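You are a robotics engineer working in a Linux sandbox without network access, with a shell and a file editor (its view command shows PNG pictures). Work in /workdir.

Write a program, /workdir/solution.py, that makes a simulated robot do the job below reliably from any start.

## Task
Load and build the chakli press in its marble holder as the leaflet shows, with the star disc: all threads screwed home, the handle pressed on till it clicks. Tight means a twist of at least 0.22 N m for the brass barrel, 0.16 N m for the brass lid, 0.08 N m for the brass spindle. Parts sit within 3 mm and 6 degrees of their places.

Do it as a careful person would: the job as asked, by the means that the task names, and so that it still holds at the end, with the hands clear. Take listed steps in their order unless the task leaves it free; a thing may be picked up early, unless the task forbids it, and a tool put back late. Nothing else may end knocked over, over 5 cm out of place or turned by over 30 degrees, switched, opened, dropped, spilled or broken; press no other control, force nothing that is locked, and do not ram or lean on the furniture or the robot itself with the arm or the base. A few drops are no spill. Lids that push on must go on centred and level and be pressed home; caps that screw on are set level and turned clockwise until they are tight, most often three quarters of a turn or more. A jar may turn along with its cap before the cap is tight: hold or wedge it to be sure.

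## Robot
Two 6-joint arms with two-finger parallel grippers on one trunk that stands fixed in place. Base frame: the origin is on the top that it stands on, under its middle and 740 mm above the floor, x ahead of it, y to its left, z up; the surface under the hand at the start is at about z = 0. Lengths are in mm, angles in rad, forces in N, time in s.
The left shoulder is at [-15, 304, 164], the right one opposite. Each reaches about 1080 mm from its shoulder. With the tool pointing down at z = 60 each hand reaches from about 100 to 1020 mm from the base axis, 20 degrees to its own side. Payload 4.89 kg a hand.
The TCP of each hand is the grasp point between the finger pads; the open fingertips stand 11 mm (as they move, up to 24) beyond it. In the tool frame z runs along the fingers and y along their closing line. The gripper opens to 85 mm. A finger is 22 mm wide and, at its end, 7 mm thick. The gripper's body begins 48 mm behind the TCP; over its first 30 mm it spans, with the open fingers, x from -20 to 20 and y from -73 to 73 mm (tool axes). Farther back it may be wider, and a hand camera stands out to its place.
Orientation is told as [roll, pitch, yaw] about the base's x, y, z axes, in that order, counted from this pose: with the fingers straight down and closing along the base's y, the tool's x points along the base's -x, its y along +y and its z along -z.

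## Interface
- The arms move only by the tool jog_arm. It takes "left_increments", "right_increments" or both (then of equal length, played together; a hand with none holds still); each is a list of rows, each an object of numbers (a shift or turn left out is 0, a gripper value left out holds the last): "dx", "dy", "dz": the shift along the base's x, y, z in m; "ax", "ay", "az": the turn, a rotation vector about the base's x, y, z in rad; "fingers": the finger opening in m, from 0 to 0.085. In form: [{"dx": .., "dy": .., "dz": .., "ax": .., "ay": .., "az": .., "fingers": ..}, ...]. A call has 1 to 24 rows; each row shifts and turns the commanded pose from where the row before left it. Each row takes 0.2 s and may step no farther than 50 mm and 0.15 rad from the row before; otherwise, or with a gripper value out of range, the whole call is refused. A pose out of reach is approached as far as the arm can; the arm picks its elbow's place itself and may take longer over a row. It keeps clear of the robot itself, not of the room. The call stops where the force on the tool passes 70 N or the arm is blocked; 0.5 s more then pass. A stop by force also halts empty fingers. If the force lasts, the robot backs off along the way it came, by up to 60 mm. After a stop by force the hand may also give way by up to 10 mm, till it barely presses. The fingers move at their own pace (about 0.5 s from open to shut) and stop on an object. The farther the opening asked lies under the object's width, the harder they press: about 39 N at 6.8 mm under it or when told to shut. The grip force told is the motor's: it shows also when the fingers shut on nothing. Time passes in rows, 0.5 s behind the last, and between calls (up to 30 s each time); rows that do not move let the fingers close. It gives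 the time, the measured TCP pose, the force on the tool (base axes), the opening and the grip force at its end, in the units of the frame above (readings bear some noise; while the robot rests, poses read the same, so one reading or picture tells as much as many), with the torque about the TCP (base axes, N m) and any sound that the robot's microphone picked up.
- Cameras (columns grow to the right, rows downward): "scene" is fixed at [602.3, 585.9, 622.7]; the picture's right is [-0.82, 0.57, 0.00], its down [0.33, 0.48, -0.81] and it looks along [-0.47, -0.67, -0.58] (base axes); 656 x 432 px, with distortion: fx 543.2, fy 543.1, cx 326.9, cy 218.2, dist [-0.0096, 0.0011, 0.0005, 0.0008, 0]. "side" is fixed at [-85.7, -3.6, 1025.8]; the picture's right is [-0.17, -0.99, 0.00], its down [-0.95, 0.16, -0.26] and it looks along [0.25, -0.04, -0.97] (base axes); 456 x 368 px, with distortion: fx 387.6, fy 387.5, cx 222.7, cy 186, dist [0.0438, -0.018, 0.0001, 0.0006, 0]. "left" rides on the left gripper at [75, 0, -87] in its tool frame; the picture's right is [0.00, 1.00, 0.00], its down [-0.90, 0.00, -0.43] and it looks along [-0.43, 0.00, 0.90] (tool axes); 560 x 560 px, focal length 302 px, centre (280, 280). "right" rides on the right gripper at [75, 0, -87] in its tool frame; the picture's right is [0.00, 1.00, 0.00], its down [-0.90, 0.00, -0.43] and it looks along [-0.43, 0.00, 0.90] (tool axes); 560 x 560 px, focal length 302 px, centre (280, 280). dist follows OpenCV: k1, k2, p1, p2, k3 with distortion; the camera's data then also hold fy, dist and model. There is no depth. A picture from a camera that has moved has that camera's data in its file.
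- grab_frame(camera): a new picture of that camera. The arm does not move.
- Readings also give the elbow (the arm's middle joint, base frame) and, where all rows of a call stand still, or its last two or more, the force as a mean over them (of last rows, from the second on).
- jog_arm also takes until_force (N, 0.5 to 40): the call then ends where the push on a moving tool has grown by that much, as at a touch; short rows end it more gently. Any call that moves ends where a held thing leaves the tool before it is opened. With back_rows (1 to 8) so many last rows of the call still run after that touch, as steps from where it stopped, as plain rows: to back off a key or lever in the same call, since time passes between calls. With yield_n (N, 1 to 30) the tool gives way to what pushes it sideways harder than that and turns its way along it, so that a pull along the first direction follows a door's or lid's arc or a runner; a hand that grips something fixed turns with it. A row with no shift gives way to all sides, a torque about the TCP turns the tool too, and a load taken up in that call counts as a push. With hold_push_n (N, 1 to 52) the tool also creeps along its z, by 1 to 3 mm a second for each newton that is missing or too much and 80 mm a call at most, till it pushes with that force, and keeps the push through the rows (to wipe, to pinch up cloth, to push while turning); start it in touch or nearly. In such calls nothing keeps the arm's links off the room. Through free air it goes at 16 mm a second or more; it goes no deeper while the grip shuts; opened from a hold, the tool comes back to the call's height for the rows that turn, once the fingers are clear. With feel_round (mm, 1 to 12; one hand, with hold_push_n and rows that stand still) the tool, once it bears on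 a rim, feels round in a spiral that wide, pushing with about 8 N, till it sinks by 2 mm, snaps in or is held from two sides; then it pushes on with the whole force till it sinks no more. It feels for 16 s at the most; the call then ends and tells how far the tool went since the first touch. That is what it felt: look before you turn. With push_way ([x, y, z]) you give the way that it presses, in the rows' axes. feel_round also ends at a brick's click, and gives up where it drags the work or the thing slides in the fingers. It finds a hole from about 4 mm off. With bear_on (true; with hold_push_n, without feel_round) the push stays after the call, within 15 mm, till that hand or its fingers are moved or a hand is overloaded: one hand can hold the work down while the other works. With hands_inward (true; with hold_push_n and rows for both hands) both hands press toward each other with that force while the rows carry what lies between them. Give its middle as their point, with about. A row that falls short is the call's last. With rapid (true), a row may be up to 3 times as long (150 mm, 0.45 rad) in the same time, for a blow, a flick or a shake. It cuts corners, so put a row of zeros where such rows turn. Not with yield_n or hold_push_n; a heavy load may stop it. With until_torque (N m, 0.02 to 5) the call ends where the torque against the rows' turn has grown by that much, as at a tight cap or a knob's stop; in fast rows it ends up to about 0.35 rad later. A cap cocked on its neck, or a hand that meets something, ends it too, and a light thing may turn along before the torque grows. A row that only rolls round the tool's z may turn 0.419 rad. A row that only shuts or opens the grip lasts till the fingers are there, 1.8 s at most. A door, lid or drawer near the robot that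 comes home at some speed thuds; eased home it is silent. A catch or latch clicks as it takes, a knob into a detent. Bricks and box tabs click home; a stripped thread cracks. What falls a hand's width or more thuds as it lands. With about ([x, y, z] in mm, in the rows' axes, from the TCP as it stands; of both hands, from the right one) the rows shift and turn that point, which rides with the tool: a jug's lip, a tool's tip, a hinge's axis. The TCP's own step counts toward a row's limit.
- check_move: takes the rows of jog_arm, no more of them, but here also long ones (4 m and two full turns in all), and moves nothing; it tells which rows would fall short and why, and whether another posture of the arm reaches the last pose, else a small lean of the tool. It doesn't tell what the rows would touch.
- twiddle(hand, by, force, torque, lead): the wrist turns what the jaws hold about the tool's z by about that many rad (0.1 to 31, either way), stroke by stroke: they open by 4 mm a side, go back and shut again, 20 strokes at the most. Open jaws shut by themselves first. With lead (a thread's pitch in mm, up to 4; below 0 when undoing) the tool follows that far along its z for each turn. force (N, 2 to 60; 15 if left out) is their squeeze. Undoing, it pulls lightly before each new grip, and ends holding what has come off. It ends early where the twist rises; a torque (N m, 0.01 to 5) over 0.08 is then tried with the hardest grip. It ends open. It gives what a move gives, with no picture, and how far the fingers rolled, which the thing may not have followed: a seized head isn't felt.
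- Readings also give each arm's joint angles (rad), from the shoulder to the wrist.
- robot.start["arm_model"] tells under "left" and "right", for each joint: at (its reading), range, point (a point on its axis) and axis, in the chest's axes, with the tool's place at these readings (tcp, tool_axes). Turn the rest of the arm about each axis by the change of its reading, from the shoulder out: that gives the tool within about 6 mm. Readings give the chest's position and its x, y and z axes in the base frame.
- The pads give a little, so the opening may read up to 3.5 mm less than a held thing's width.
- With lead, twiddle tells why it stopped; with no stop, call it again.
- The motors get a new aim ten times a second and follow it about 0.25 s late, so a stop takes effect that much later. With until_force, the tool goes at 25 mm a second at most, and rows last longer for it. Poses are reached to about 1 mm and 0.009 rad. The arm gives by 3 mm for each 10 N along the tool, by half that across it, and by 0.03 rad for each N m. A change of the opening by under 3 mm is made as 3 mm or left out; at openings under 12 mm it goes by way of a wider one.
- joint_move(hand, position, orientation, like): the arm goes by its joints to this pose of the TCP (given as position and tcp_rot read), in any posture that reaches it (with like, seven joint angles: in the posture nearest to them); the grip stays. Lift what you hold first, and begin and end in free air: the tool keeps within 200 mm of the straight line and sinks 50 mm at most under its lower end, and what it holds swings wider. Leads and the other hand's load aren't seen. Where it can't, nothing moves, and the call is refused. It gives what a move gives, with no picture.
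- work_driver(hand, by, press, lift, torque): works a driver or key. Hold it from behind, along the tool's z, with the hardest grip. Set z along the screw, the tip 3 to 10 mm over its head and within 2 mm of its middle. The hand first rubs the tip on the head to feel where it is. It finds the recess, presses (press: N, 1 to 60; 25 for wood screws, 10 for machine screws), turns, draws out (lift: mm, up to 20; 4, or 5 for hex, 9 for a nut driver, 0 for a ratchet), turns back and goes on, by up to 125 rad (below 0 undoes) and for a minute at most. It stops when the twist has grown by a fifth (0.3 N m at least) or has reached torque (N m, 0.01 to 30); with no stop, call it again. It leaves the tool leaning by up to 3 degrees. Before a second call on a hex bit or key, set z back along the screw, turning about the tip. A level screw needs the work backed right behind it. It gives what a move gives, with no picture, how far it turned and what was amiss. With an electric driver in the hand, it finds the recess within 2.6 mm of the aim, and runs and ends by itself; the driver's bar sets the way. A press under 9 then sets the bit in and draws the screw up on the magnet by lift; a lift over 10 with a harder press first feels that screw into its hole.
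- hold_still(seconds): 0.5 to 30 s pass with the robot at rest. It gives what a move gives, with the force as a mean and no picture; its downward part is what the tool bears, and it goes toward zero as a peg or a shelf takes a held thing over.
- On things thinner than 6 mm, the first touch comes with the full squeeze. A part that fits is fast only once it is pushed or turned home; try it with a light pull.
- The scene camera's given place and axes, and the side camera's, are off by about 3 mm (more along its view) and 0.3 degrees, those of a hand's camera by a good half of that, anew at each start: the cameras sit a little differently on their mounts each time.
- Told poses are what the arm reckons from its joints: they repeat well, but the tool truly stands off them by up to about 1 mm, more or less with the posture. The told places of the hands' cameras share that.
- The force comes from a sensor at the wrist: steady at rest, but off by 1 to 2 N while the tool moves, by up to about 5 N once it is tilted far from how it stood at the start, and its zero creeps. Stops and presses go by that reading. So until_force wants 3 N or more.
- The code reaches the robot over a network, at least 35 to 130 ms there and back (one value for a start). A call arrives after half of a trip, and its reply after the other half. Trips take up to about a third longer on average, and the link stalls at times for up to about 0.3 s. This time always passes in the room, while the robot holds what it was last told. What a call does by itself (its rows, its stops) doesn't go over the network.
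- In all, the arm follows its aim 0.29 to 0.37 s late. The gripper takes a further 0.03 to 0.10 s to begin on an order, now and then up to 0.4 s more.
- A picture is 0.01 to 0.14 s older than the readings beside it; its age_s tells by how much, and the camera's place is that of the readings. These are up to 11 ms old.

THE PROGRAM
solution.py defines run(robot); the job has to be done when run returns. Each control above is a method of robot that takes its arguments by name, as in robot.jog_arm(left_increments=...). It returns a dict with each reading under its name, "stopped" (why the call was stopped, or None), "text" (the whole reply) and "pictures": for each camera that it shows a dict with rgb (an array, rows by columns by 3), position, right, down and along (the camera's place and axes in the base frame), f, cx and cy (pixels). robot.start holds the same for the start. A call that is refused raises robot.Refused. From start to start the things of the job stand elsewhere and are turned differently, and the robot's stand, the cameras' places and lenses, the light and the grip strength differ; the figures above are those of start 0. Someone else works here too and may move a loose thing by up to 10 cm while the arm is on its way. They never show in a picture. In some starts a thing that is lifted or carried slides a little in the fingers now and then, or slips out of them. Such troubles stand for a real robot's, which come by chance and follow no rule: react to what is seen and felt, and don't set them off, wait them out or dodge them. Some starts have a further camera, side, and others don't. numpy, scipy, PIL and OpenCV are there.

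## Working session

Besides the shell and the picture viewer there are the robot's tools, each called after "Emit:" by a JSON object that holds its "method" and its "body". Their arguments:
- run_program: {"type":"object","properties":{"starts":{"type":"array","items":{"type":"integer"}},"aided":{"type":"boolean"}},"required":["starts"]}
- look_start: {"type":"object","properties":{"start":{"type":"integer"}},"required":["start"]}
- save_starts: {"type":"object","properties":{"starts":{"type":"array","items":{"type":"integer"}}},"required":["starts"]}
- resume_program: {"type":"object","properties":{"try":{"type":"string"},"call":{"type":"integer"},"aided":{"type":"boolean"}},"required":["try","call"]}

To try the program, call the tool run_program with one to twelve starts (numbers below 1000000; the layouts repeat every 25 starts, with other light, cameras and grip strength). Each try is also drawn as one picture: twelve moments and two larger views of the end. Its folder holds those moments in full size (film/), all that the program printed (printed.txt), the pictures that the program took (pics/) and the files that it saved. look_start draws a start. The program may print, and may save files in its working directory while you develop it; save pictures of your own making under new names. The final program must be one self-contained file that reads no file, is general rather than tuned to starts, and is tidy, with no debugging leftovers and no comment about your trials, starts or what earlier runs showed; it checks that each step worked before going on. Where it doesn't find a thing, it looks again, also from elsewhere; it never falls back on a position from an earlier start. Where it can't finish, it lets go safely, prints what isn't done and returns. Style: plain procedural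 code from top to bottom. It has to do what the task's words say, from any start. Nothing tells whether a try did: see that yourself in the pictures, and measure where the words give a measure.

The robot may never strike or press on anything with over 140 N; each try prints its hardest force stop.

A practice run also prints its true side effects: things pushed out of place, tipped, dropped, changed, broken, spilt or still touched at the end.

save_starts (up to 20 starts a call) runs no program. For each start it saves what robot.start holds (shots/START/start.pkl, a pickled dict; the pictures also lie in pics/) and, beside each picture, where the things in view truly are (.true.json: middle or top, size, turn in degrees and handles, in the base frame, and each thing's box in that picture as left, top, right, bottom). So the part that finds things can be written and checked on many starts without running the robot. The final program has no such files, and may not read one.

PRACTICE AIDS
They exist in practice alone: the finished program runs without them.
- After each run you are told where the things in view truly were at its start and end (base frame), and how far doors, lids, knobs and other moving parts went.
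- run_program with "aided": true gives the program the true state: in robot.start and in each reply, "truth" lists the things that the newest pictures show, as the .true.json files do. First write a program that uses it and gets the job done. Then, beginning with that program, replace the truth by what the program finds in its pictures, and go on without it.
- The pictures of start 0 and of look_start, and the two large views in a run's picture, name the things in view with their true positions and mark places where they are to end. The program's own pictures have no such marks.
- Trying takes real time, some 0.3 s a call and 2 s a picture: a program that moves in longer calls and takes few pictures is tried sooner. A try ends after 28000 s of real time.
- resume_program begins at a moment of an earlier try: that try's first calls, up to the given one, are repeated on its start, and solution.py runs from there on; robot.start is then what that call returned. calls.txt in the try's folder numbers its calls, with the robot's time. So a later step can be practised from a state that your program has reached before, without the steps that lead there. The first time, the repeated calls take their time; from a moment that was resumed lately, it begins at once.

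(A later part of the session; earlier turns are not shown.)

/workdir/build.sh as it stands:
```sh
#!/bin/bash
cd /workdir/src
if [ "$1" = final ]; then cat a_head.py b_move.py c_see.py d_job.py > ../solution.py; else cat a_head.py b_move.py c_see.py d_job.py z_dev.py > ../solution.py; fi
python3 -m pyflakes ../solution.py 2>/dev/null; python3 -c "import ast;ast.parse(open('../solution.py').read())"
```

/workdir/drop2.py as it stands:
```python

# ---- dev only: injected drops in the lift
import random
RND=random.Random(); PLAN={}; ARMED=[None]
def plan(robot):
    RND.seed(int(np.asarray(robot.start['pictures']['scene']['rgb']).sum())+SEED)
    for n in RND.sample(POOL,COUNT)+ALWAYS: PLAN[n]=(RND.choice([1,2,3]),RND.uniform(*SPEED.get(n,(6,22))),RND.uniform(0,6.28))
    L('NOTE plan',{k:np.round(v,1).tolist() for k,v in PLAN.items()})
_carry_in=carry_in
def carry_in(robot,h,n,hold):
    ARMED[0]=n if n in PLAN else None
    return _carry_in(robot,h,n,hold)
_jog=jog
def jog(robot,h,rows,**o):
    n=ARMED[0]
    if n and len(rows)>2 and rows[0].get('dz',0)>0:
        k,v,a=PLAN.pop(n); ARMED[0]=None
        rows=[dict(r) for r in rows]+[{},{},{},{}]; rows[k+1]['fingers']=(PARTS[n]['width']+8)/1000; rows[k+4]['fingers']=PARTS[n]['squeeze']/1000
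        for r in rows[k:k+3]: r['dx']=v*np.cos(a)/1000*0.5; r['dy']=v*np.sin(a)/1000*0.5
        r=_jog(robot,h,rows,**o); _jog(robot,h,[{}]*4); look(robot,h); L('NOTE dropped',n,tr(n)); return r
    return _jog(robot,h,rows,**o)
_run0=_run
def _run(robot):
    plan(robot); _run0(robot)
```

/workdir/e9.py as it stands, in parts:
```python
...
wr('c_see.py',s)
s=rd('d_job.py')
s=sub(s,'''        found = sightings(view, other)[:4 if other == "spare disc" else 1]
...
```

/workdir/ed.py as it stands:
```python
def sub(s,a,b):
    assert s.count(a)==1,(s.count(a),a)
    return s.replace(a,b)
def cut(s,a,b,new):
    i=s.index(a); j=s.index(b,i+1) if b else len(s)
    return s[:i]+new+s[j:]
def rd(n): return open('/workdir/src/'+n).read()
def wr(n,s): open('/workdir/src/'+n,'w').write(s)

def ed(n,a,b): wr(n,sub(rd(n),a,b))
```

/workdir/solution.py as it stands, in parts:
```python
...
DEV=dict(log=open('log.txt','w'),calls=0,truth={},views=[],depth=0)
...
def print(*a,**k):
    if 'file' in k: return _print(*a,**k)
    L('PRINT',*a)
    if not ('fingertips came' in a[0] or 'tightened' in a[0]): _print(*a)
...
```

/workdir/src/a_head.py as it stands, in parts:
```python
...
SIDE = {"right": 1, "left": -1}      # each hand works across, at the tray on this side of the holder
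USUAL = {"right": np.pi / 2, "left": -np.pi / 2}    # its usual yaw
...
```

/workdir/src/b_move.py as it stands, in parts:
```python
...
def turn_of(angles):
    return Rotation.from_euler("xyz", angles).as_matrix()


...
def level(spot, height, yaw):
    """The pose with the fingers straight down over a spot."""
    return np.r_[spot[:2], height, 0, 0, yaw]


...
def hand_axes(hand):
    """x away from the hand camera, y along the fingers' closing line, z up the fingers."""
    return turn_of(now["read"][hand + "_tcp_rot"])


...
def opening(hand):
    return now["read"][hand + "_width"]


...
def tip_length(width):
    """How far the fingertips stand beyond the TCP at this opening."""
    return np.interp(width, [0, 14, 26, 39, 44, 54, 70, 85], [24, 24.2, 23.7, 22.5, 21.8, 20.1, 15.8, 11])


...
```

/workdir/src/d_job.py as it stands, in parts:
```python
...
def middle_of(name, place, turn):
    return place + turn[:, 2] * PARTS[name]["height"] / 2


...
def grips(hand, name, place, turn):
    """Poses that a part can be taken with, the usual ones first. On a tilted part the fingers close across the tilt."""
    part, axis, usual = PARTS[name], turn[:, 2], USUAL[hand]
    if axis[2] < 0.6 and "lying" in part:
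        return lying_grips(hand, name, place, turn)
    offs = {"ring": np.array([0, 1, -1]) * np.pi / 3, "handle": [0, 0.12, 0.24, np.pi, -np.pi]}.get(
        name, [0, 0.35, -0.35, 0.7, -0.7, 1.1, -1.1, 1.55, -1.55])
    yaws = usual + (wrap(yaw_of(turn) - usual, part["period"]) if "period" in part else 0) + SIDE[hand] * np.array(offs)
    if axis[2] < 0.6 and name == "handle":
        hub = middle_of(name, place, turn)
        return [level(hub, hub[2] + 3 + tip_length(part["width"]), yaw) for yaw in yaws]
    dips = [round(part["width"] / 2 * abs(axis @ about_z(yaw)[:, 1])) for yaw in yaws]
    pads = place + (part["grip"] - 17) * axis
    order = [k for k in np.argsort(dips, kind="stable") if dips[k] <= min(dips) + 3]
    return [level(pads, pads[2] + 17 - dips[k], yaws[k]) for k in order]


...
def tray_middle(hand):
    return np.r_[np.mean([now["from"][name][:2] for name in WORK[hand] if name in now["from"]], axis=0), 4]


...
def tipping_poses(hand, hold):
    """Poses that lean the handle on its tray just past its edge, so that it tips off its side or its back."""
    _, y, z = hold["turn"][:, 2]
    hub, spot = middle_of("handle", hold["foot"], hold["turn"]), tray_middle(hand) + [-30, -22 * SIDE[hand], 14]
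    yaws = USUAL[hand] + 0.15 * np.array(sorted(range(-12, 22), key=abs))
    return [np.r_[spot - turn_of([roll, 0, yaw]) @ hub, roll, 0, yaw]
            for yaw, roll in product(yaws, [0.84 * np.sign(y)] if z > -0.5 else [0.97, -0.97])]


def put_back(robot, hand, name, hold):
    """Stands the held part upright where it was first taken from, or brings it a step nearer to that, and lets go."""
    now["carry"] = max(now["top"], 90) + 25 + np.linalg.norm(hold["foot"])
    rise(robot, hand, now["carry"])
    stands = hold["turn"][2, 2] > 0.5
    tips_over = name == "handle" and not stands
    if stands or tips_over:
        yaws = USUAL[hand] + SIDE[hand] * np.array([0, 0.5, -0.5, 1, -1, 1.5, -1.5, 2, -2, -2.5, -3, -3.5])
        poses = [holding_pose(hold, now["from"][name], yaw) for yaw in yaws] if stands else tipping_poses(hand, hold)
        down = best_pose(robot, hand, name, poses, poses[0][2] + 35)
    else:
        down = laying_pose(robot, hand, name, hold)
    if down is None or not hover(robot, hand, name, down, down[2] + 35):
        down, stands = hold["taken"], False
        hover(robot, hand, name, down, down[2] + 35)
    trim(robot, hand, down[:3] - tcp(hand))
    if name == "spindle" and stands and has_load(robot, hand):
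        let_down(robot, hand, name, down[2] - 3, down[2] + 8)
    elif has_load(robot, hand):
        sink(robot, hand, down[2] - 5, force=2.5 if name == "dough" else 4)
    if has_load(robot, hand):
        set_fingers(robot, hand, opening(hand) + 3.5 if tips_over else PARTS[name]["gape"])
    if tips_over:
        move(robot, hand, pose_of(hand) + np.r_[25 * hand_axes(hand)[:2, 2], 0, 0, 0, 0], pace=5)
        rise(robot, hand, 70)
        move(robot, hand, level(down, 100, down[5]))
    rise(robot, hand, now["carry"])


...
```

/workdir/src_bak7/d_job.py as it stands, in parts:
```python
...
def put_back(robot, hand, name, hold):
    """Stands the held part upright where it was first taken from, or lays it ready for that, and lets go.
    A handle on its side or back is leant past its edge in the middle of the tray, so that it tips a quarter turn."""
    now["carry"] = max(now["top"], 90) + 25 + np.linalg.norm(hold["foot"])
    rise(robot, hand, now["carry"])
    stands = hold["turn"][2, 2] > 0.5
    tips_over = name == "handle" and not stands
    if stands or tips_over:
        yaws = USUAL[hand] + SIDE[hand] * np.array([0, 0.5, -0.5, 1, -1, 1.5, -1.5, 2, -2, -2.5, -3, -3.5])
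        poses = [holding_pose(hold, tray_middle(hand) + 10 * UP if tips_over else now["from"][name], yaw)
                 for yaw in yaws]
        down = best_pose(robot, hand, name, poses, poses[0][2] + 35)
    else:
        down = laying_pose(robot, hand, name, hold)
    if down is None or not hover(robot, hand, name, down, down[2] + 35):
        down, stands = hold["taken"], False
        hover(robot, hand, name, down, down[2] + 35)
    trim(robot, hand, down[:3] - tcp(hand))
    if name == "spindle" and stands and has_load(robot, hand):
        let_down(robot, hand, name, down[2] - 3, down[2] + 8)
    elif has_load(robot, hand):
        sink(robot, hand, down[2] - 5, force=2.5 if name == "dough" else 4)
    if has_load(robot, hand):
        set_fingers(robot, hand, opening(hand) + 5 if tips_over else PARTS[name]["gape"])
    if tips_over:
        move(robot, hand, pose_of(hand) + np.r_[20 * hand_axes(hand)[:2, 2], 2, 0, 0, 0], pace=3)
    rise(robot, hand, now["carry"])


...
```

```bash
cd /workdir && grep -E "STEP|sink|MOVED|take" runs/067_start90/log.txt | cut -c1-200 | sed -n 1,34p
```

```text
[18]  sink False to 39.9 p[151.4, -231.5, 39.2] r[-0.004, 0.0, -1.787] F[-0.2, -0.5, -0.2] T[0.1, -0.05, 0.0] w38.1 g0.0
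[19] take handle (array([ -0.3,   0. , -17.2]), -3.141) p[151.4, -231.4, 39.2] r[-0.004, 0.0, -1.787] F[-0.1, -0.5, -0.1] T[0.13, -0.02, 0.0] w22.1 g37.6 TRUE (array([  0.46,   0.82, -35.2 ]), 180)
[31]  sink True to 27.8 p[141.0, -194.0, 32.3] r[0.974, 0.0, -1.571] F[-0.3, 0.0, 2.4] T[-0.06, 0.09, -0.05] w22.1 g37.8
[36]  STEP open ([176.0, -195.0, 13.0], -90.0, 180, [4.0, 22.0]) p[140.9, -193.9, 32.7] r[0.974, 0.0, -1.571] F[0.1, 0.5, 3.7] T[-0.07, 0.06, -0.07] w25.9 g0.1
[38]  STEP 0 ([176.0, -195.0, 13.0], -90.0, 180, [4.0, 22.0]) p[139.0, -194.0, 33.1] r[0.976, -0.001, -1.57] F[0.9, 0.1, 2.9] T[-0.06, 0.02, -0.05] w25.6 g0.1
[40]  STEP 1 ([176.0, -195.0, 13.0], -90.0, 180, [4.0, 22.0]) p[136.6, -194.2, 32.7] r[0.974, 0.0, -1.571] F[1.0, -0.2, 2.9] T[-0.06, 0.08, -0.09] w25.9 g0.1
[42]  STEP 2 ([176.0, -195.0, 13.0], -90.0, 180, [4.0, 22.0]) p[135.0, -193.8, 32.2] r[0.975, 0.0, -1.571] F[1.2, -0.4, 2.9] T[-0.04, 0.03, -0.03] w25.9 g0.1
[44]  STEP 3 ([176.0, -195.0, 13.0], -90.0, 180, [4.0, 22.0]) p[133.1, -193.5, 32.7] r[0.975, 0.0, -1.571] F[1.0, 0.1, 2.8] T[-0.04, -0.02, -0.06] w25.9 g0.0
[46]  STEP 4 ([176.0, -195.0, 13.0], -90.0, 180, [4.0, 22.0]) p[131.0, -194.1, 32.6] r[0.975, 0.0, -1.571] F[1.2, -0.7, 3.4] T[-0.05, 0.05, -0.07] w25.9 g0.0
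[48]  STEP 5 ([175.0, -195.0, 13.0], -90.0, 180, [4.0, 22.0]) p[129.0, -193.9, 32.7] r[0.974, 0.0, -1.571] F[1.4, 0.1, 3.3] T[-0.06, 0.06, -0.06] w25.6 g0.0
[50]  STEP 6 ([175.0, -195.0, 13.0], -90.0, 180, [4.0, 22.0]) p[126.9, -194.4, 33.2] r[0.974, 0.0, -1.571] F[0.8, 0.5, 3.2] T[-0.03, 0.04, -0.04] w25.6 g0.0
[52]  STEP 7 ([174.0, -195.0, 13.0], -90.0, 180, [4.0, 22.0]) p[125.5, -194.4, 32.9] r[0.972, 0.0, -1.571] F[1.9, -0.5, 4.8] T[0.01, 0.12, -0.01] w25.6 g0.1
[73]  sink False to 39.9 p[172.9, -193.5, 39.6] r[0.005, 0.0, -1.575] F[-0.2, -0.3, -0.6] T[0.05, -0.06, -0.02] w38.1 g0.1
[74] take handle (array([  0.23,  -0.  , -17.5 ]), 3.142) p[172.9, -193.5, 39.5] r[0.005, 0.0, -1.575] F[-0.6, -0.3, -0.1] T[0.07, -0.09, -0.03] w22.1 g37.7 TRUE (array([  1.5 ,  -0.03, -35.5 ]), 180)
[87]  sink True to 28.0 p[139.4, -193.3, 32.4] r[0.972, -0.004, -1.569] F[-0.4, -0.1, 2.4] T[-0.04, 0.05, -0.05] w22.1 g37.9
[92]  STEP open ([175.0, -195.0, 13.0], -88.0, 180, [4.0, 22.0]) p[139.1, -193.3, 32.7] r[0.969, 0.002, -1.569] F[-0.7, 0.4, 3.9] T[-0.04, 0.03, -0.02] w25.9 g0.0
[94]  STEP 0 ([175.0, -195.0, 13.0], -88.0, 180, [4.0, 22.0]) p[137.1, -193.2, 32.9] r[0.971, 0.0, -1.569] F[1.0, -0.2, 2.8] T[-0.06, 0.01, -0.04] w25.6 g0.1
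[96]  STEP 1 ([175.0, -195.0, 13.0], -88.0, 180, [4.0, 22.0]) p[135.4, -192.8, 32.4] r[0.971, 0.0, -1.569] F[1.1, -0.3, 3.1] T[-0.09, 0.04, -0.04] w25.9 g0.1
[98]  STEP 2 ([175.0, -195.0, 13.0], -88.0, 180, [4.0, 22.0]) p[133.5, -193.4, 32.5] r[0.969, 0.001, -1.569] F[1.0, 0.3, 3.0] T[-0.07, 0.05, -0.03] w25.9 g0.1
[100]  STEP 3 ([175.0, -195.0, 13.0], -88.0, 180, [4.0, 22.0]) p[131.6, -193.1, 32.8] r[0.969, 0.001, -1.569] F[1.2, -0.4, 2.8] T[-0.05, 0.03, 0.0] w25.6 g0.0
[102]  STEP 4 ([175.0, -195.0, 13.0], -88.0, 180, [4.0, 22.0]) p[129.5, -193.1, 32.4] r[0.969, 0.001, -1.569] F[1.1, -0.1, 3.0] T[-0.07, 0.07, -0.06] w25.9 g0.1
[104]  STEP 5 ([175.0, -195.0, 13.0], -88.0, 180, [4.0, 22.0]) p[127.4, -193.4, 32.9] r[0.969, 0.001, -1.569] F[1.1, 0.3, 2.9] T[-0.07, 0.04, -0.07] w25.6 g0.0
[106]  STEP 6 ([175.0, -195.0, 13.0], -88.0, 180, [4.0, 22.0]) p[125.6, -193.3, 32.4] r[0.969, 0.0, -1.569] F[1.6, -0.4, 3.5] T[-0.06, 0.04, -0.04] w25.6 g0.1
[108]  STEP 7 ([174.0, -195.0, 13.0], -88.0, 180, [4.0, 22.0]) p[123.8, -193.0, 32.7] r[0.969, 0.001, -1.569] F[1.4, -0.2, 3.2] T[-0.05, 0.08, -0.02] w25.6 g0.1
```

```bash
cd /workdir && python3 - <<'EOF'
from ed import *
ed('d_job.py','''        hub = middle_of(name, place, turn)
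        return [level(hub, hub[2] + 3 + tip_length(part["width"]), yaw) for yaw in yaws]
''','''        # On its side it is taken by the crown of its hub; on its back by an arm, leaning against the turn to come.
        along, short, roll = (0, 3, 0) if axis[2] > -0.6 else (42, -3, -0.3)
        hub, reach = middle_of(name, place, turn), tip_length(part["width"]) + short
        return [np.r_[hub + turn_of([roll, 0, yaw]) @ [along, 0, reach], roll, 0, yaw] for yaw in yaws]
''')
s=rd('d_job.py')
a=s.index('    _, y, z = hold["turn"][:, 2]\n    hub, spot'); b=s.index('def put_back(')
s=s[:a]+'''    hub, spot = middle_of("handle", hold["foot"], hold["turn"]), tray_middle(hand) + [-30, -22 * SIDE[hand], 14]
    roll, yaws = 0.84 * np.sign(hold["turn"][1, 2]), USUAL[hand] + 0.15 * np.array(sorted(range(-12, 22), key=abs))
    return [np.r_[spot - turn_of([roll, 0, yaw]) @ hub, roll, 0, yaw] for yaw in yaws]


'''+s[b:]
wr('d_job.py',s)
ed('d_job.py','opening(hand) + 3.5 if tips_over','opening(hand) + 5 if tips_over')
ed('d_job.py','np.r_[25 * hand_axes(hand)[:2, 2], 0, 0, 0, 0], pace=5)','np.r_[20 * hand_axes(hand)[:2, 2], 6, 0, 0, 0], pace=3)')
EOF
awk 'length>120' src/[a-d]*.py; python3 res.py 042_start90 674
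```

```text
(no output)
```

Emit:
{"method": "resume_program", "body": {"try": "042_start90", "call": 674, "aided": true}}

```text
start 90: the program ran to its end; ended at 1038 s after 85 calls; force stops 0; side effects: none; picture: runs/068_start90/film.png
truly, at the start (base frame, mm): marble holder middle [183.0, 6.0, 11.0], turned -96.0 degrees; brass ring middle [245.0, 268.0, 13.0], turned -89.0 degrees; star disc middle [137.0, 224.0, 15.0], turned -89.0 degrees; chilled dough log middle [256.0, -171.0, 32.0], turned -91.0 degrees; brass piston middle [179.0, -170.0, 16.0], turned -91.0 degrees; brass barrel middle [246.0, 181.0, 47.0], turned -89.0 degrees; brass lid middle [175.0, -260.0, 16.0], turned -91.0 degrees; brass spindle middle [255.0, -264.0, 45.0], turned -91.0 degrees; wooden handle middle [100.0, -217.0, 13.0], turned -91.0 degrees; press leaflet middle [482.0, 23.0, 133.0], turned -92.0 degrees; spindle tray middle [180.0, -218.0, 13.0], turned -91.0 degrees
truly, at the end (base frame, mm): marble holder middle [183.0, 7.0, 11.0], turned -96.0 degrees; brass ring middle [183.0, 7.0, 23.0], turned -98.0 degrees; brass barrel middle [183.0, 7.0, 61.0], turned -96.0 degrees; brass lid middle [183.0, 7.0, 106.0], turned -93.0 degrees; brass spindle middle [183.0, 7.0, 145.0], turned -91.0 degrees; wooden handle middle [183.0, 7.0, 183.0], turned -98.0 degrees; ribbon disc middle [114.0, 170.0, 15.0], turned -88.0 degrees; press leaflet middle [482.0, 23.0, 133.0], turned -92.0 degrees; disc tray middle [183.0, 229.0, 7.0], turned -88.0 degrees; spindle tray middle [180.0, -218.0, 13.0], turned -91.0 degrees; sev disc middle [111.0, 280.0, 15.0], turned -88.0 degrees
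handle None
```

```bash
cd /workdir && grep -v "check:" runs/068_start90/log.txt | grep -v sightings | grep -v " jog " | cut -c1-220 | sed -n 1,24p
```

```text
[0] ===== handle t 930.9
[12]  find_part handle  [151.9, -231.2, 13.0] yaw 77.6 axis [-0.  0. -1.] tilt 180 TRUE ([153.0, -232.0, 13.0], -102.0, 180, [4.0, 22.0])
[18]  sink False to 33.0 p[149.4, -273.9, 33.1] r[-0.295, 0.002, -1.784] F[-0.2, -0.4, -0.8] T[0.09, 0.0, -0.02] w38.1 g0.1
[19] take handle (array([-42.2 ,  -0.  , -12.62]), 3.139) p[149.4, -273.9, 33.1] r[-0.295, 0.002, -1.784] F[-0.1, -0.4, -0.8] T[0.08, 0.02, -0.02] w17.3 g24.7 TRUE (array([-41.67,   0.75, -29.87]), 180)
[26]  best_pose  [ 138.49 -232.51   30.22    0.84    0.     -1.72] clear [53, 34, 74, 16, 88, -2, 88, -20, 89, -36, 87, -48, 84, -49, 85, -40, 86, -33, 93, -37, 94, -66, 87, -71, 64, 44, 27, 14, 3, -4, -8, -9, -7, -1]
[37] put_back NOTE handle ([109.0, -255.0, 13.0], -98.0, 0, [4.0, 22.0])
[50]  find_part handle  [108.7, -254.5, 13.0] yaw 82.2 TRUE ([109.0, -255.0, 13.0], -98.0, 0, [4.0, 22.0])
[56]  sink False to 32.0 p[108.3, -254.9, 31.9] r[0.0, 0.002, -1.711] F[-0.2, -0.6, -0.1] T[0.1, -0.06, -0.01] w38.1 g0.0
[58] take handle (array([ -0.4,   0. , -28. ]), -3.137) p[108.4, -254.9, 32.0] r[0.0, 0.0, -1.711] F[-0.1, -0.9, 0.3] T[0.1, -0.09, -0.02] w22.1 g37.4 TRUE (array([  0.02,   0.61, -28.  ]), 1)
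[62] follow_slide True  handle foot0 [ -0.4   0.  -28. ] foot [ -0.4   0.  -28. ] TRUE (array([  0.3 ,   0.29, -27.7 ]), 1) p[182.8, -67.7, 233.7] r[-0.005, 0.0, -1.574] F[-0.3, -0.6, -1.0] T[0.1, -0.05, -0.01] w22.1 g37
[62] aim [182.54   7.89] holder [182.48   7.55   0.  ] socket 24.3
[64] follow_slide True  handle foot0 [ -0.4   0.  -28. ] foot [ -0.4   0.  -28. ] TRUE (array([  0.55,   0.48, -27.9 ]), 0) p[182.5, 7.6, 233.9] r[0.004, 0.0, -1.666] F[0.1, -1.0, -1.4] T[0.16, -0.01, -0.01] w22.1 g37.4
[67]  sink True to 200.5 p[182.9, 7.1, 202.9] r[0.003, 0.0, -1.675] F[-0.1, -0.3, 0.1] T[0.09, -0.07, -0.02] w22.1 g37.5
[67] set_in True foot [183.03   7.49 174.9 ] axis [182.54   7.89] [182.54   7.89]
[72] sink True to 214.0 p[182.8, 7.6, 217.5] r[0.002, 0.0, -1.569] F[-0.2, -0.4, 0.3] T[0.06, -0.05, -0.01] w0.0 g33.6
[84] sink True to 212.5 p[182.7, 8.0, 216.2] r[0.002, 0.0, -1.569] F[-0.4, -0.5, 0.4] T[0.08, -0.08, -0.01] w0.0 g33.5
[84] PRINT handle: fingertips came down to 192.2 mm, its top belongs at 192 mm
[84] PRINT handle None
[85] END t 1037.8
```

```bash
cd /workdir && python3 res.py 060_start125 421; cat mk.sh lg.sh rec.sh
```

```text
#!/bin/bash
# build a test program: library + dev helpers + given body
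cd /workdir/src; cat a_head.py b_move.py c_see.py d_job.py z_dev.py /workdir/$1 > ../solution.py
#!/bin/bash
# brief of a run's logs
for d in /workdir/runs/$1_start*; do echo "--- $(basename $d): $(grep -E 'tightened' $d/log.txt | awk '{printf $6" "}') $(tail -1 $d/printed.txt | cut -c1-70) $(tail -1 $d/log.txt) feel:$(grep -c 'jog 8 {}' $d/log.txt)"; grep -E "MOVED|FAILED|thud|crack|left the tool|follow_slide False|set_in False|start_thread False|take \w+ None|aim None|calibrate False|Traceback|Error|PRESS|NOTE" $d/log.txt | sed -E 's/ r\[[^]]*\] F\[[^]]*\] T\[[^]]*\]//; s/the commanded.*//; s/array//g; s/ +/ /g' | cut -c1-170 | head -${2:-8}; done
#!/bin/bash
# recovery story of a run: from each drop or loss to the next step
for d in /workdir/runs/$1; do echo "--- $(basename $d)"; awk '/NOTE dropped|left the tool/{on=1} /=====/{on=0} on' $d/log.txt | grep -E "dropped|left the tool|find_part|best_pose|take |put_back|FAILED|sink True|set_in|MOVED|PRESS|Stopped|start_thread False" | sed -E 's/ r\[[^]]*\]//; s/ F\[[^]]*\] T\[[^]]*\]//; s/the commanded.*//; s/array//g; s/ +/ /g; s/clear .*//; s/\.0([],])/\1/g; s/yaw [-0-9.]+ //' | cut -c1-${3:-150} | head -${2:-14}; done
```

Emit:
{"method": "resume_program", "body": {"try": "060_start125", "call": 421, "aided": true}}

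```text
start 125: the program ran to its end; ended at 1062 s after 328 calls; force stops 0; side effects: none; picture: runs/069_start125/film.png
truly, at the start (base frame, mm): marble holder middle [182.0, 2.0, 11.0], turned -83.0 degrees; brass ring middle [239.0, 269.0, 13.0], turned -90.0 degrees; star disc middle [130.0, 227.0, 15.0], turned -90.0 degrees; chilled dough log middle [248.0, -195.0, 32.0], turned -92.0 degrees; brass piston middle [171.0, -192.0, 16.0], turned -92.0 degrees; brass barrel middle [239.0, 182.0, 47.0], turned -90.0 degrees; brass lid middle [164.0, -282.0, 16.0], turned -92.0 degrees; brass spindle middle [244.0, -288.0, 45.0], turned -92.0 degrees; wooden handle middle [91.0, -237.0, 13.0], turned -92.0 degrees; press leaflet middle [483.0, -21.0, 133.0], turned -96.0 degrees; spindle tray middle [171.0, -240.0, 13.0], turned -92.0 degrees
truly, at the end (base frame, mm): marble holder middle [181.0, 2.0, 11.0], turned -83.0 degrees; brass ring middle [181.0, 2.0, 23.0], turned -85.0 degrees; brass barrel middle [181.0, 2.0, 61.0], turned -102.0 degrees; brass lid middle [181.0, 2.0, 106.0], turned -95.0 degrees; brass spindle middle [181.0, 2.0, 145.0], turned -93.0 degrees; wooden handle middle [162.0, -224.0, 15.0], turned -122.0 degrees; spindle tray middle [140.0, -233.0, 13.0], turned -83.0 degrees; press leaflet middle [483.0, -21.0, 133.0], turned -96.0 degrees
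handle it could not be set in its place
```

```bash
cd /workdir && grep -E "put_back|MOVED|PRINT|END" runs/069_start125/log.txt | cut -c1-220; (echo "SEED=7; POOL=['lid','piston','spindle']; COUNT=0; ALWAYS=['handle']; SPEED={}"; cat drop2.py) > tb.py; ./mk.sh tb.py; tail -3 solution.py
```

```text
[38] put_back NOTE handle ([61.0, -215.0, 17.0], -85.0, 75, [-1.0, 34.0])
[58]  !!MOVED spindle tray [171.0, -240.0, 13.0] -92.0 -> [176.0, -223.0, 13.0] -84.0 0 [0.0, 26.0]
[62]  !!MOVED spindle tray [176.0, -223.0, 13.0] -84.0 -> [119.0, -216.0, 13.0] -83.0 0 [0.0, 26.0]
[75] put_back NOTE handle ([92.0, -238.0, 15.0], -88.0, 90, [2.0, 28.0])
[112]  !!MOVED spindle tray [119.0, -216.0, 13.0] -83.0 -> [122.0, -218.0, 13.0] -83.0 0 [0.0, 26.0]
[113]   !!MOVED spindle tray [122.0, -218.0, 13.0] -83.0 -> [128.0, -223.0, 13.0] -83.0 0 [0.0, 26.0]
[116] put_back NOTE handle ([161.0, -222.0, 15.0], -124.0, 90, [2.0, 28.0])
[173] put_back NOTE handle ([89.0, -236.0, 15.0], -90.0, 90, [2.0, 28.0])
[209]  !!MOVED spindle tray [128.0, -223.0, 13.0] -83.0 -> [132.0, -226.0, 13.0] -83.0 0 [0.0, 26.0]
[213] put_back NOTE handle ([152.0, -217.0, 15.0], -124.0, 90, [2.0, 28.0])
[248]  !!MOVED spindle tray [132.0, -226.0, 13.0] -83.0 -> [135.0, -229.0, 13.0] -83.0 0 [0.0, 26.0]
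[252] put_back NOTE handle ([156.0, -220.0, 15.0], -124.0, 90, [2.0, 28.0])
[287]  !!MOVED spindle tray [136.0, -229.0, 13.0] -83.0 -> [140.0, -233.0, 13.0] -83.0 0 [0.0, 26.0]
[291] put_back NOTE handle ([157.0, -219.0, 15.0], -125.0, 90, [2.0, 28.0])
[327] put_back NOTE handle ([162.0, -224.0, 15.0], -122.0, 90, [2.0, 28.0])
[327] PRINT handle it could not be set in its place
[328] END t 1062.4
_run0=_run
def _run(robot):
    plan(robot); _run0(robot)
```

```bash
cd /workdir && grep -v "check:" runs/069_start125/log.txt | grep -v sightings | grep -v " jog " | cut -c1-230 | sed -n 1,42p
```

```text
[0] ===== handle t 640.1
[13]  find_part handle  [100.3, -230.6, 14.6] yaw 80.6 axis [-0.99  0.16 -0.  ] tilt 90 TRUE ([102.0, -230.0, 15.0], -100.0, 90, [2.0, 28.0])
[19]  sink False to 41.6 p[100.0, -230.7, 41.3] r[-0.002, 0.004, -1.733] F[0.7, 1.1, 0.3] T[-0.15, 0.09, 0.02] w38.0 g0.1
[20] take handle (array([ -0.11,   0.  , -26.92]), 3.141) p[100.0, -230.6, 41.6] r[-0.004, -0.002, -1.735] F[-0.1, 0.5, -0.2] T[-0.06, -0.01, 0.01] w18.0 g25.9 TRUE (array([ -1.63,  -0.16, -35.6 ]), 90)
[25]  best_pose  [ 173.74 -231.98   29.29   -0.84    0.     -2.17] clear [-11, -11, -9, -8, -5, -2, 1, 8, -29, 20, -55, 35, -71, 39, -77, 43, -71, 54, -79, 71, -73, 81, -67, 94, -37, -35, -49, -53, -47, -32, -14, 5, 25, 46]
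[26]  move FAILED [ 173.74 -231.98  237.92   -0.84    0.     -2.17] p[132.1, -231.1, 238.0] r[-0.361, -0.002, -1.925] F[-0.3, 1.1, -0.3] T[-0.13, -0.02, 0.05] w11.6 g0.0
[38] put_back NOTE handle ([61.0, -215.0, 17.0], -85.0, 75, [-1.0, 34.0])
[51]  find_part handle  [59.8, -215.2, 17.2] yaw 95.6 axis [ 0.29 -0.08  0.95] tilt 18 TRUE ([61.0, -215.0, 17.0], -85.0, 75, [-1.0, 34.0])
[57]  sink False to 33.1 p[59.8, -215.2, 32.8] r[-0.004, 0.0, -1.471] F[0.6, 0.9, 0.2] T[-0.11, 0.08, 0.02] w38.4 g0.1
[58]  !!MOVED spindle tray [171.0, -240.0, 13.0] -92.0 -> [176.0, -223.0, 13.0] -84.0 0 [0.0, 26.0]
[58] take handle (array([ -0.99,  -0.  , -24.38]), 3.139) p[59.8, -215.2, 33.0] r[-0.002, 0.0, -1.471] F[-0.1, 0.8, 0.1] T[-0.21, -0.04, -0.01] w20.8 g39.2 TRUE (array([  0.92,   1.15, -25.  ]), 91)
[62]  !!MOVED spindle tray [176.0, -223.0, 13.0] -84.0 -> [119.0, -216.0, 13.0] -83.0 0 [0.0, 26.0]
[70]  sink True to 22.4 p[83.3, -235.7, 35.8] r[0.281, -0.115, -1.574] F[0.0, 0.2, 0.2] T[-0.06, -0.02, 0.0] w18.0 g26.5
[75] put_back NOTE handle ([92.0, -238.0, 15.0], -88.0, 90, [2.0, 28.0])
[88]  find_part handle  [90.5, -239.3, 14.1] yaw 91.6 axis [-1.   -0.03 -0.  ] tilt 90 TRUE ([92.0, -238.0, 15.0], -88.0, 90, [2.0, 28.0])
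[95]  sink False to 41.0 p[90.1, -239.4, 40.8] r[-0.004, 0.002, -1.537] F[0.1, 0.3, 0.2] T[-0.03, 0.03, 0.02] w38.4 g0.1
[96] take handle (array([  0.07,   0.  , -26.78]), 3.136) p[90.1, -239.3, 40.9] r[-0.004, 0.002, -1.537] F[0.3, 0.6, 0.9] T[-0.08, 0.04, 0.02] w18.0 g26.7 TRUE (array([ -1.25,   0.05, -34.9 ]), 92)
[101]  best_pose  [ 173.73 -231.81   29.2    -0.84    0.     -2.17] clear [-11, -11, -9, -8, -4, -2, 2, 8, -29, 20, -55, 35, -72, 39, -77, 43, -72, 54, -79, 71, -74, 81, -67, 93, -37, -35, -49, -53, -47, -32, -14, 5, 25, 46]
[108]  sink True to 24.2 p[173.1, -231.5, 40.1] r[-0.836, 0.006, -2.168] F[0.0, 1.4, 2.3] T[-0.27, -0.11, 0.14] w18.0 g26.8
[112]  !!MOVED spindle tray [119.0, -216.0, 13.0] -83.0 -> [122.0, -218.0, 13.0] -83.0 0 [0.0, 26.0]
[113]   !!MOVED spindle tray [122.0, -218.0, 13.0] -83.0 -> [128.0, -223.0, 13.0] -83.0 0 [0.0, 26.0]
[116] put_back NOTE handle ([161.0, -222.0, 15.0], -124.0, 90, [2.0, 28.0])
[128]  find_part handle  [159.3, -222.5, 14.8] yaw 55.9 axis [-0.83  0.56 -0.  ] tilt 90 TRUE ([161.0, -222.0, 15.0], -124.0, 90, [2.0, 28.0])
[147]  find_part handle  [127.9, -263.3, 15.6] yaw 56.5 axis [-0.13 -0.02  0.99] tilt 8 TRUE ([129.0, -262.0, 15.0], -124.0, 90, [2.0, 28.0])
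[154]  sink False to 33.6 p[127.8, -264.0, 34.0] r[-0.004, -0.002, -2.156] F[0.5, 0.7, -0.2] T[-0.1, 0.08, 0.0] w38.4 g0.1
[155] take handle (array([ -1.57,   0.  , -27.01]), -3.141) p[127.8, -264.1, 33.7] r[-0.004, -0.002, -2.156] F[0.6, 0.2, 0.8] T[-0.04, 0.09, 0.0] w18.0 g26.9 TRUE (array([ -2.45,  -0.08, -27.7 ]), 89)
[168]  sink True to 25.9 p[92.2, -235.8, 34.5] r[-0.097, -0.094, -1.572] F[-0.4, 0.7, 1.0] T[-0.13, -0.02, 0.02] w18.0 g26.4
[173] put_back NOTE handle ([89.0, -236.0, 15.0], -90.0, 90, [2.0, 28.0])
[186]  find_part handle  [87.9, -236.8, 16.3] yaw 89.8 axis [-1.  0. -0.] tilt 90 TRUE ([89.0, -236.0, 15.0], -90.0, 90, [2.0, 28.0])
[192]  sink False to 43.2 p[88.3, -237.3, 43.5] r[-0.005, 0.0, -1.571] F[0.5, 1.2, 0.1] T[-0.16, 0.08, 0.02] w38.4 g0.0
[193] take handle (array([ -0.48,   0.  , -27.16]), 3.138) p[88.3, -237.3, 43.5] r[-0.005, 0.0, -1.571] F[0.2, 1.1, 0.4] T[-0.15, 0.04, 0.02] w18.0 g26.2 TRUE (array([ -1.3 ,  -0.16, -37.5 ]), 90)
[198]  best_pose  [ 173.67 -232.41   29.46   -0.84    0.     -2.17] clear [-12, -12, -10, -8, -5, -2, 1, 8, -28, 20, -55, 35, -71, 39, -77, 44, -72, 54, -79, 71, -73, 81, -68, 94, -38, -35, -48, -53, -47, -32, -14, 5, 25, 46]
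[205]  sink True to 24.5 p[173.3, -232.7, 39.9] r[-0.833, 0.002, -2.173] F[0.6, 0.8, 1.9] T[-0.16, -0.01, 0.11] w18.0 g26.3
[209]  !!MOVED spindle tray [128.0, -223.0, 13.0] -83.0 -> [132.0, -226.0, 13.0] -83.0 0 [0.0, 26.0]
[213] put_back NOTE handle ([152.0, -217.0, 15.0], -124.0, 90, [2.0, 28.0])
[225]  find_part handle  [151.0, -217.3, 15.3] yaw 56.0 axis [-0.83  0.56 -0.  ] tilt 90 TRUE ([152.0, -217.0, 15.0], -124.0, 90, [2.0, 28.0])
[231]  sink False to 42.3 p[151.3, -217.1, 42.3] r[0.002, 0.0, -2.162] F[-0.2, 0.8, 0.5] T[-0.1, -0.01, 0.03] w38.4 g0.1
[232] take handle (array([  0.34,   0.  , -27.07]), 3.14) p[151.3, -217.1, 42.4] r[0.002, 0.0, -2.162] F[0.0, 0.8, 0.3] T[-0.11, 0.02, 0.03] w18.0 g25.8 TRUE (array([ -1.3 ,  -0.09, -36.4 ]), 92)
[237]  best_pose  [ 174.05 -231.65   29.36   -0.84    0.     -2.17] clear [-11, -11, -9, -8, -4, -2, 2, 8, -29, 20, -55, 35, -72, 38, -77, 43, -71, 54, -78, 71, -74, 81, -67, 94, -37, -35, -49, -53, -47, -32, -14, 5, 26, 47]
[244]  sink True to 24.4 p[174.0, -231.6, 40.1] r[-0.832, -0.005, -2.168] F[0.5, 0.8, 1.8] T[-0.18, -0.04, 0.12] w18.0 g26.6
[248]  !!MOVED spindle tray [132.0, -226.0, 13.0] -83.0 -> [135.0, -229.0, 13.0] -83.0 0 [0.0, 26.0]
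[252] put_back NOTE handle ([156.0, -220.0, 15.0], -124.0, 90, [2.0, 28.0])
```

```bash
cd /workdir && python3 res.py 060_start125 421
```

```text
(no output)
```

Emit:
{"method": "resume_program", "body": {"try": "060_start125", "call": 421, "aided": true}}

```text
start 125: the program ran to its end; ended at 753 s after 89 calls; force stops 0; side effects: none; picture: runs/070_start125/film.png
truly, at the start (base frame, mm): marble holder middle [182.0, 2.0, 11.0], turned -83.0 degrees; brass ring middle [239.0, 269.0, 13.0], turned -90.0 degrees; star disc middle [130.0, 227.0, 15.0], turned -90.0 degrees; chilled dough log middle [248.0, -195.0, 32.0], turned -92.0 degrees; brass piston middle [171.0, -192.0, 16.0], turned -92.0 degrees; brass barrel middle [239.0, 182.0, 47.0], turned -90.0 degrees; brass lid middle [164.0, -282.0, 16.0], turned -92.0 degrees; brass spindle middle [244.0, -288.0, 45.0], turned -92.0 degrees; wooden handle middle [91.0, -237.0, 13.0], turned -92.0 degrees; press leaflet middle [483.0, -21.0, 133.0], turned -96.0 degrees; spindle tray middle [171.0, -240.0, 13.0], turned -92.0 degrees
truly, at the end (base frame, mm): marble holder middle [181.0, 2.0, 11.0], turned -83.0 degrees; brass ring middle [181.0, 2.0, 23.0], turned -85.0 degrees; brass barrel middle [181.0, 2.0, 61.0], turned -102.0 degrees; brass lid middle [181.0, 2.0, 106.0], turned -95.0 degrees; brass spindle middle [181.0, 2.0, 145.0], turned -93.0 degrees; wooden handle middle [181.0, 2.0, 183.0], turned -83.0 degrees; ribbon disc middle [105.0, 172.0, 15.0], turned -90.0 degrees; press leaflet middle [483.0, -21.0, 133.0], turned -96.0 degrees; disc tray middle [177.0, 227.0, 7.0], turned -90.0 degrees; spindle tray middle [171.0, -240.0, 13.0], turned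 -92.0 degrees; sev disc middle [105.0, 282.0, 15.0], turned -90.0 degrees
handle None
```

```bash
cd /workdir && grep -E "put_back|MOVED|PRINT|END|FAILED|take|sink True" runs/070_start125/log.txt | cut -c1-200 | head -20; grep -n "left the tool" runs/069_start125/log.txt | cut -c1-300
```

```text
[20]  !!MOVED wooden handle [102.0, -230.0, 15.0] -100.0 -> [100.0, -229.0, 15.0] -100.0 94 [2.0, 29.0]
[20] take handle (array([ -0.01,   0.  , -26.47]), 3.138) p[99.9, -230.5, 41.9] r[-0.004, 0.002, -1.731] F[0.1, 0.9, 0.3] T[-0.12, 0.0, 0.01] w18.4 g26.1 TRUE (array([ -1.44,  -0.03, -35.9 ]), 94)
[32]  sink True to 24.0 p[172.9, -231.9, 35.9] r[-0.838, -0.002, -2.171] F[0.1, 1.5, 2.0] T[-0.22, -0.04, 0.16] w18.0 g25.8
[40] put_back NOTE handle ([165.0, -224.0, 13.0], -119.0, 0, [4.0, 22.0])
[61] take handle (array([  0.3,  -0. , -27. ]), 3.137) p[164.4, -224.6, 31.0] r[-0.002, -0.004, -2.07] F[0.4, 1.0, 0.1] T[-0.12, 0.09, 0.01] w22.0 g38.4 TRUE (array([ -0.41,  -0.6 , -27.  ]), 0)
[70]  sink True to 199.5 p[180.8, 1.6, 210.1] r[0.0, -0.005, -1.44] F[0.7, 1.1, -0.5] T[-0.15, -0.04, 0.01] w22.0 g38.6
[76] sink True to 214.0 p[180.1, 0.5, 217.5] r[0.0, 0.003, -1.572] F[0.0, 0.6, 0.7] T[-0.06, 0.02, 0.01] w0.0 g34.3
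[88] sink True to 212.5 p[180.1, 1.6, 216.2] r[0.0, 0.003, -1.572] F[-0.4, 1.0, 0.9] T[-0.1, -0.05, 0.01] w0.0 g34.7
[88] PRINT handle: fingertips came down to 192.2 mm, its top belongs at 192 mm
[88] PRINT handle None
[89] END t 753.4
9:[26]   jog 14 {'dx': 0.0009, 'dy': -0.0, 'ax': 0.0018, 'ay': 0.0103, 'az': -0.0054} p[132.1, -231.1, 238.0] r[-0.361, -0.002, -1.925] F[-0.3, 1.1, -0.3] T[-0.13, -0.02, 0.05] w11.6 g0.0  the held thing left the tool; the commanded pose is now the measured  thud
83:[314]  jog 9 {'dz': 0.0218} p[154.9, -219.1, 122.0] r[0.004, -0.007, -2.171] F[0.2, 1.1, -0.7] T[-0.14, 0.04, 0.01] w12.0 g0.0  the held thing left the tool; the commanded pose is now the measured  
```

```bash
cd /workdir && ./build.sh final && awk 'length>120' solution.py; wc -l solution.py; python3 - <<'EOF'
import ast,re
src=open('/workdir/solution.py').read(); t=ast.parse(src)
for f in [n for n in t.body if isinstance(n,ast.FunctionDef)]:
    if len(re.findall(r'\b'+f.name+r'\b',src))<2: print('unused fn',f.name)
    names=[n for n in ast.walk(f) if isinstance(n,ast.Name)]
    loaded={n.id for n in names if isinstance(n.ctx,ast.Load)}
    for v in {n.id for n in names if isinstance(n.ctx,ast.Store)}|{a.arg for a in f.args.args}:
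        if v not in loaded and v!='_': print('unused',f.name,v)
print(re.findall(r'open\(|pickle|truth|DEV|import \w+',src))
EOF
sed -n '/^def grips/,/^def clearance/p;/^def tipping_poses/,/^# ----/p' solution.py; cp solution.py final_v2.py
```

```text
1115 solution.py
unused aim hand
unused fn run
['import product', 'import cv2', 'import numpy', 'import gaussian_filter1d', 'import least_squares', 'import Rotation']
def grips(hand, name, place, turn):
    """Poses that a part can be taken with, the usual ones first. On a tilted part the fingers close across the tilt."""
    part, axis, usual = PARTS[name], turn[:, 2], USUAL[hand]
    if axis[2] < 0.6 and "lying" in part:
        return lying_grips(hand, name, place, turn)
    offs = {"ring": np.array([0, 1, -1]) * np.pi / 3, "handle": [0, 0.12, 0.24, np.pi, -np.pi]}.get(
        name, [0, 0.35, -0.35, 0.7, -0.7, 1.1, -1.1, 1.55, -1.55])
    yaws = usual + (wrap(yaw_of(turn) - usual, part["period"]) if "period" in part else 0) + SIDE[hand] * np.array(offs)
    if axis[2] < 0.6 and name == "handle":
        # On its side it is taken by the crown of its hub; on its back by an arm, leaning against the turn to come.
        along, short, roll = (0, 3, 0) if axis[2] > -0.6 else (42, -3, -0.3)
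        hub, reach = middle_of(name, place, turn), tip_length(part["width"]) + short
        return [np.r_[hub + turn_of([roll, 0, yaw]) @ [along, 0, reach], roll, 0, yaw] for yaw in yaws]
    dips = [round(part["width"] / 2 * abs(axis @ about_z(yaw)[:, 1])) for yaw in yaws]
    pads = place + (part["grip"] - 17) * axis
    order = [k for k in np.argsort(dips, kind="stable") if dips[k] <= min(dips) + 3]
    return [level(pads, pads[2] + 17 - dips[k], yaws[k]) for k in order]


def clearance(hand, name, pose):
def tipping_poses(hand, hold):
    """Poses that lean the handle on its tray just past its edge, so that it tips off its side or its back."""
    hub, spot = middle_of("handle", hold["foot"], hold["turn"]), tray_middle(hand) + [-30, -22 * SIDE[hand], 14]
    roll, yaws = 0.84 * np.sign(hold["turn"][1, 2]), USUAL[hand] + 0.15 * np.array(sorted(range(-12, 22), key=abs))
    return [np.r_[spot - turn_of([roll, 0, yaw]) @ hub, roll, 0, yaw] for yaw in yaws]


def put_back(robot, hand, name, hold):
    """Stands the held part upright where it was first taken from, or brings it a step nearer to that, and lets go."""
    now["carry"] = max(now["top"], 90) + 25 + np.linalg.norm(hold["foot"])
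    rise(robot, hand, now["carry"])
    stands = hold["turn"][2, 2] > 0.5
    tips_over = name == "handle" and not stands
    if stands or tips_over:
        yaws = USUAL[hand] + SIDE[hand] * np.array([0, 0.5, -0.5, 1, -1, 1.5, -1.5, 2, -2, -2.5, -3, -3.5])
        poses = [holding_pose(hold, now["from"][name], yaw) for yaw in yaws] if stands else tipping_poses(hand, hold)
        down = best_pose(robot, hand, name, poses, poses[0][2] + 35)
    else:
        down = laying_pose(robot, hand, name, hold)
    if down is None or not hover(robot, hand, name, down, down[2] + 35):
        down, stands = hold["taken"], False
        hover(robot, hand, name, down, down[2] + 35)
    trim(robot, hand, down[:3] - tcp(hand))
    if name == "spindle" and stands and has_load(robot, hand):
        let_down(robot, hand, name, down[2] - 3, down[2] + 8)
    elif has_load(robot, hand):
        sink(robot, hand, down[2] - 5, force=2.5 if name == "dough" else 4)
    if has_load(robot, hand):
        set_fingers(robot, hand, opening(hand) + 5 if tips_over else PARTS[name]["gape"])
    if tips_over:
        move(robot, hand, pose_of(hand) + np.r_[20 * hand_axes(hand)[:2, 2], 6, 0, 0, 0], pace=3)
        rise(robot, hand, 70)
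        move(robot, hand, level(down, 100, down[5]))
    rise(robot, hand, now["carry"])


# ---------------------------------------------------------------- building
```

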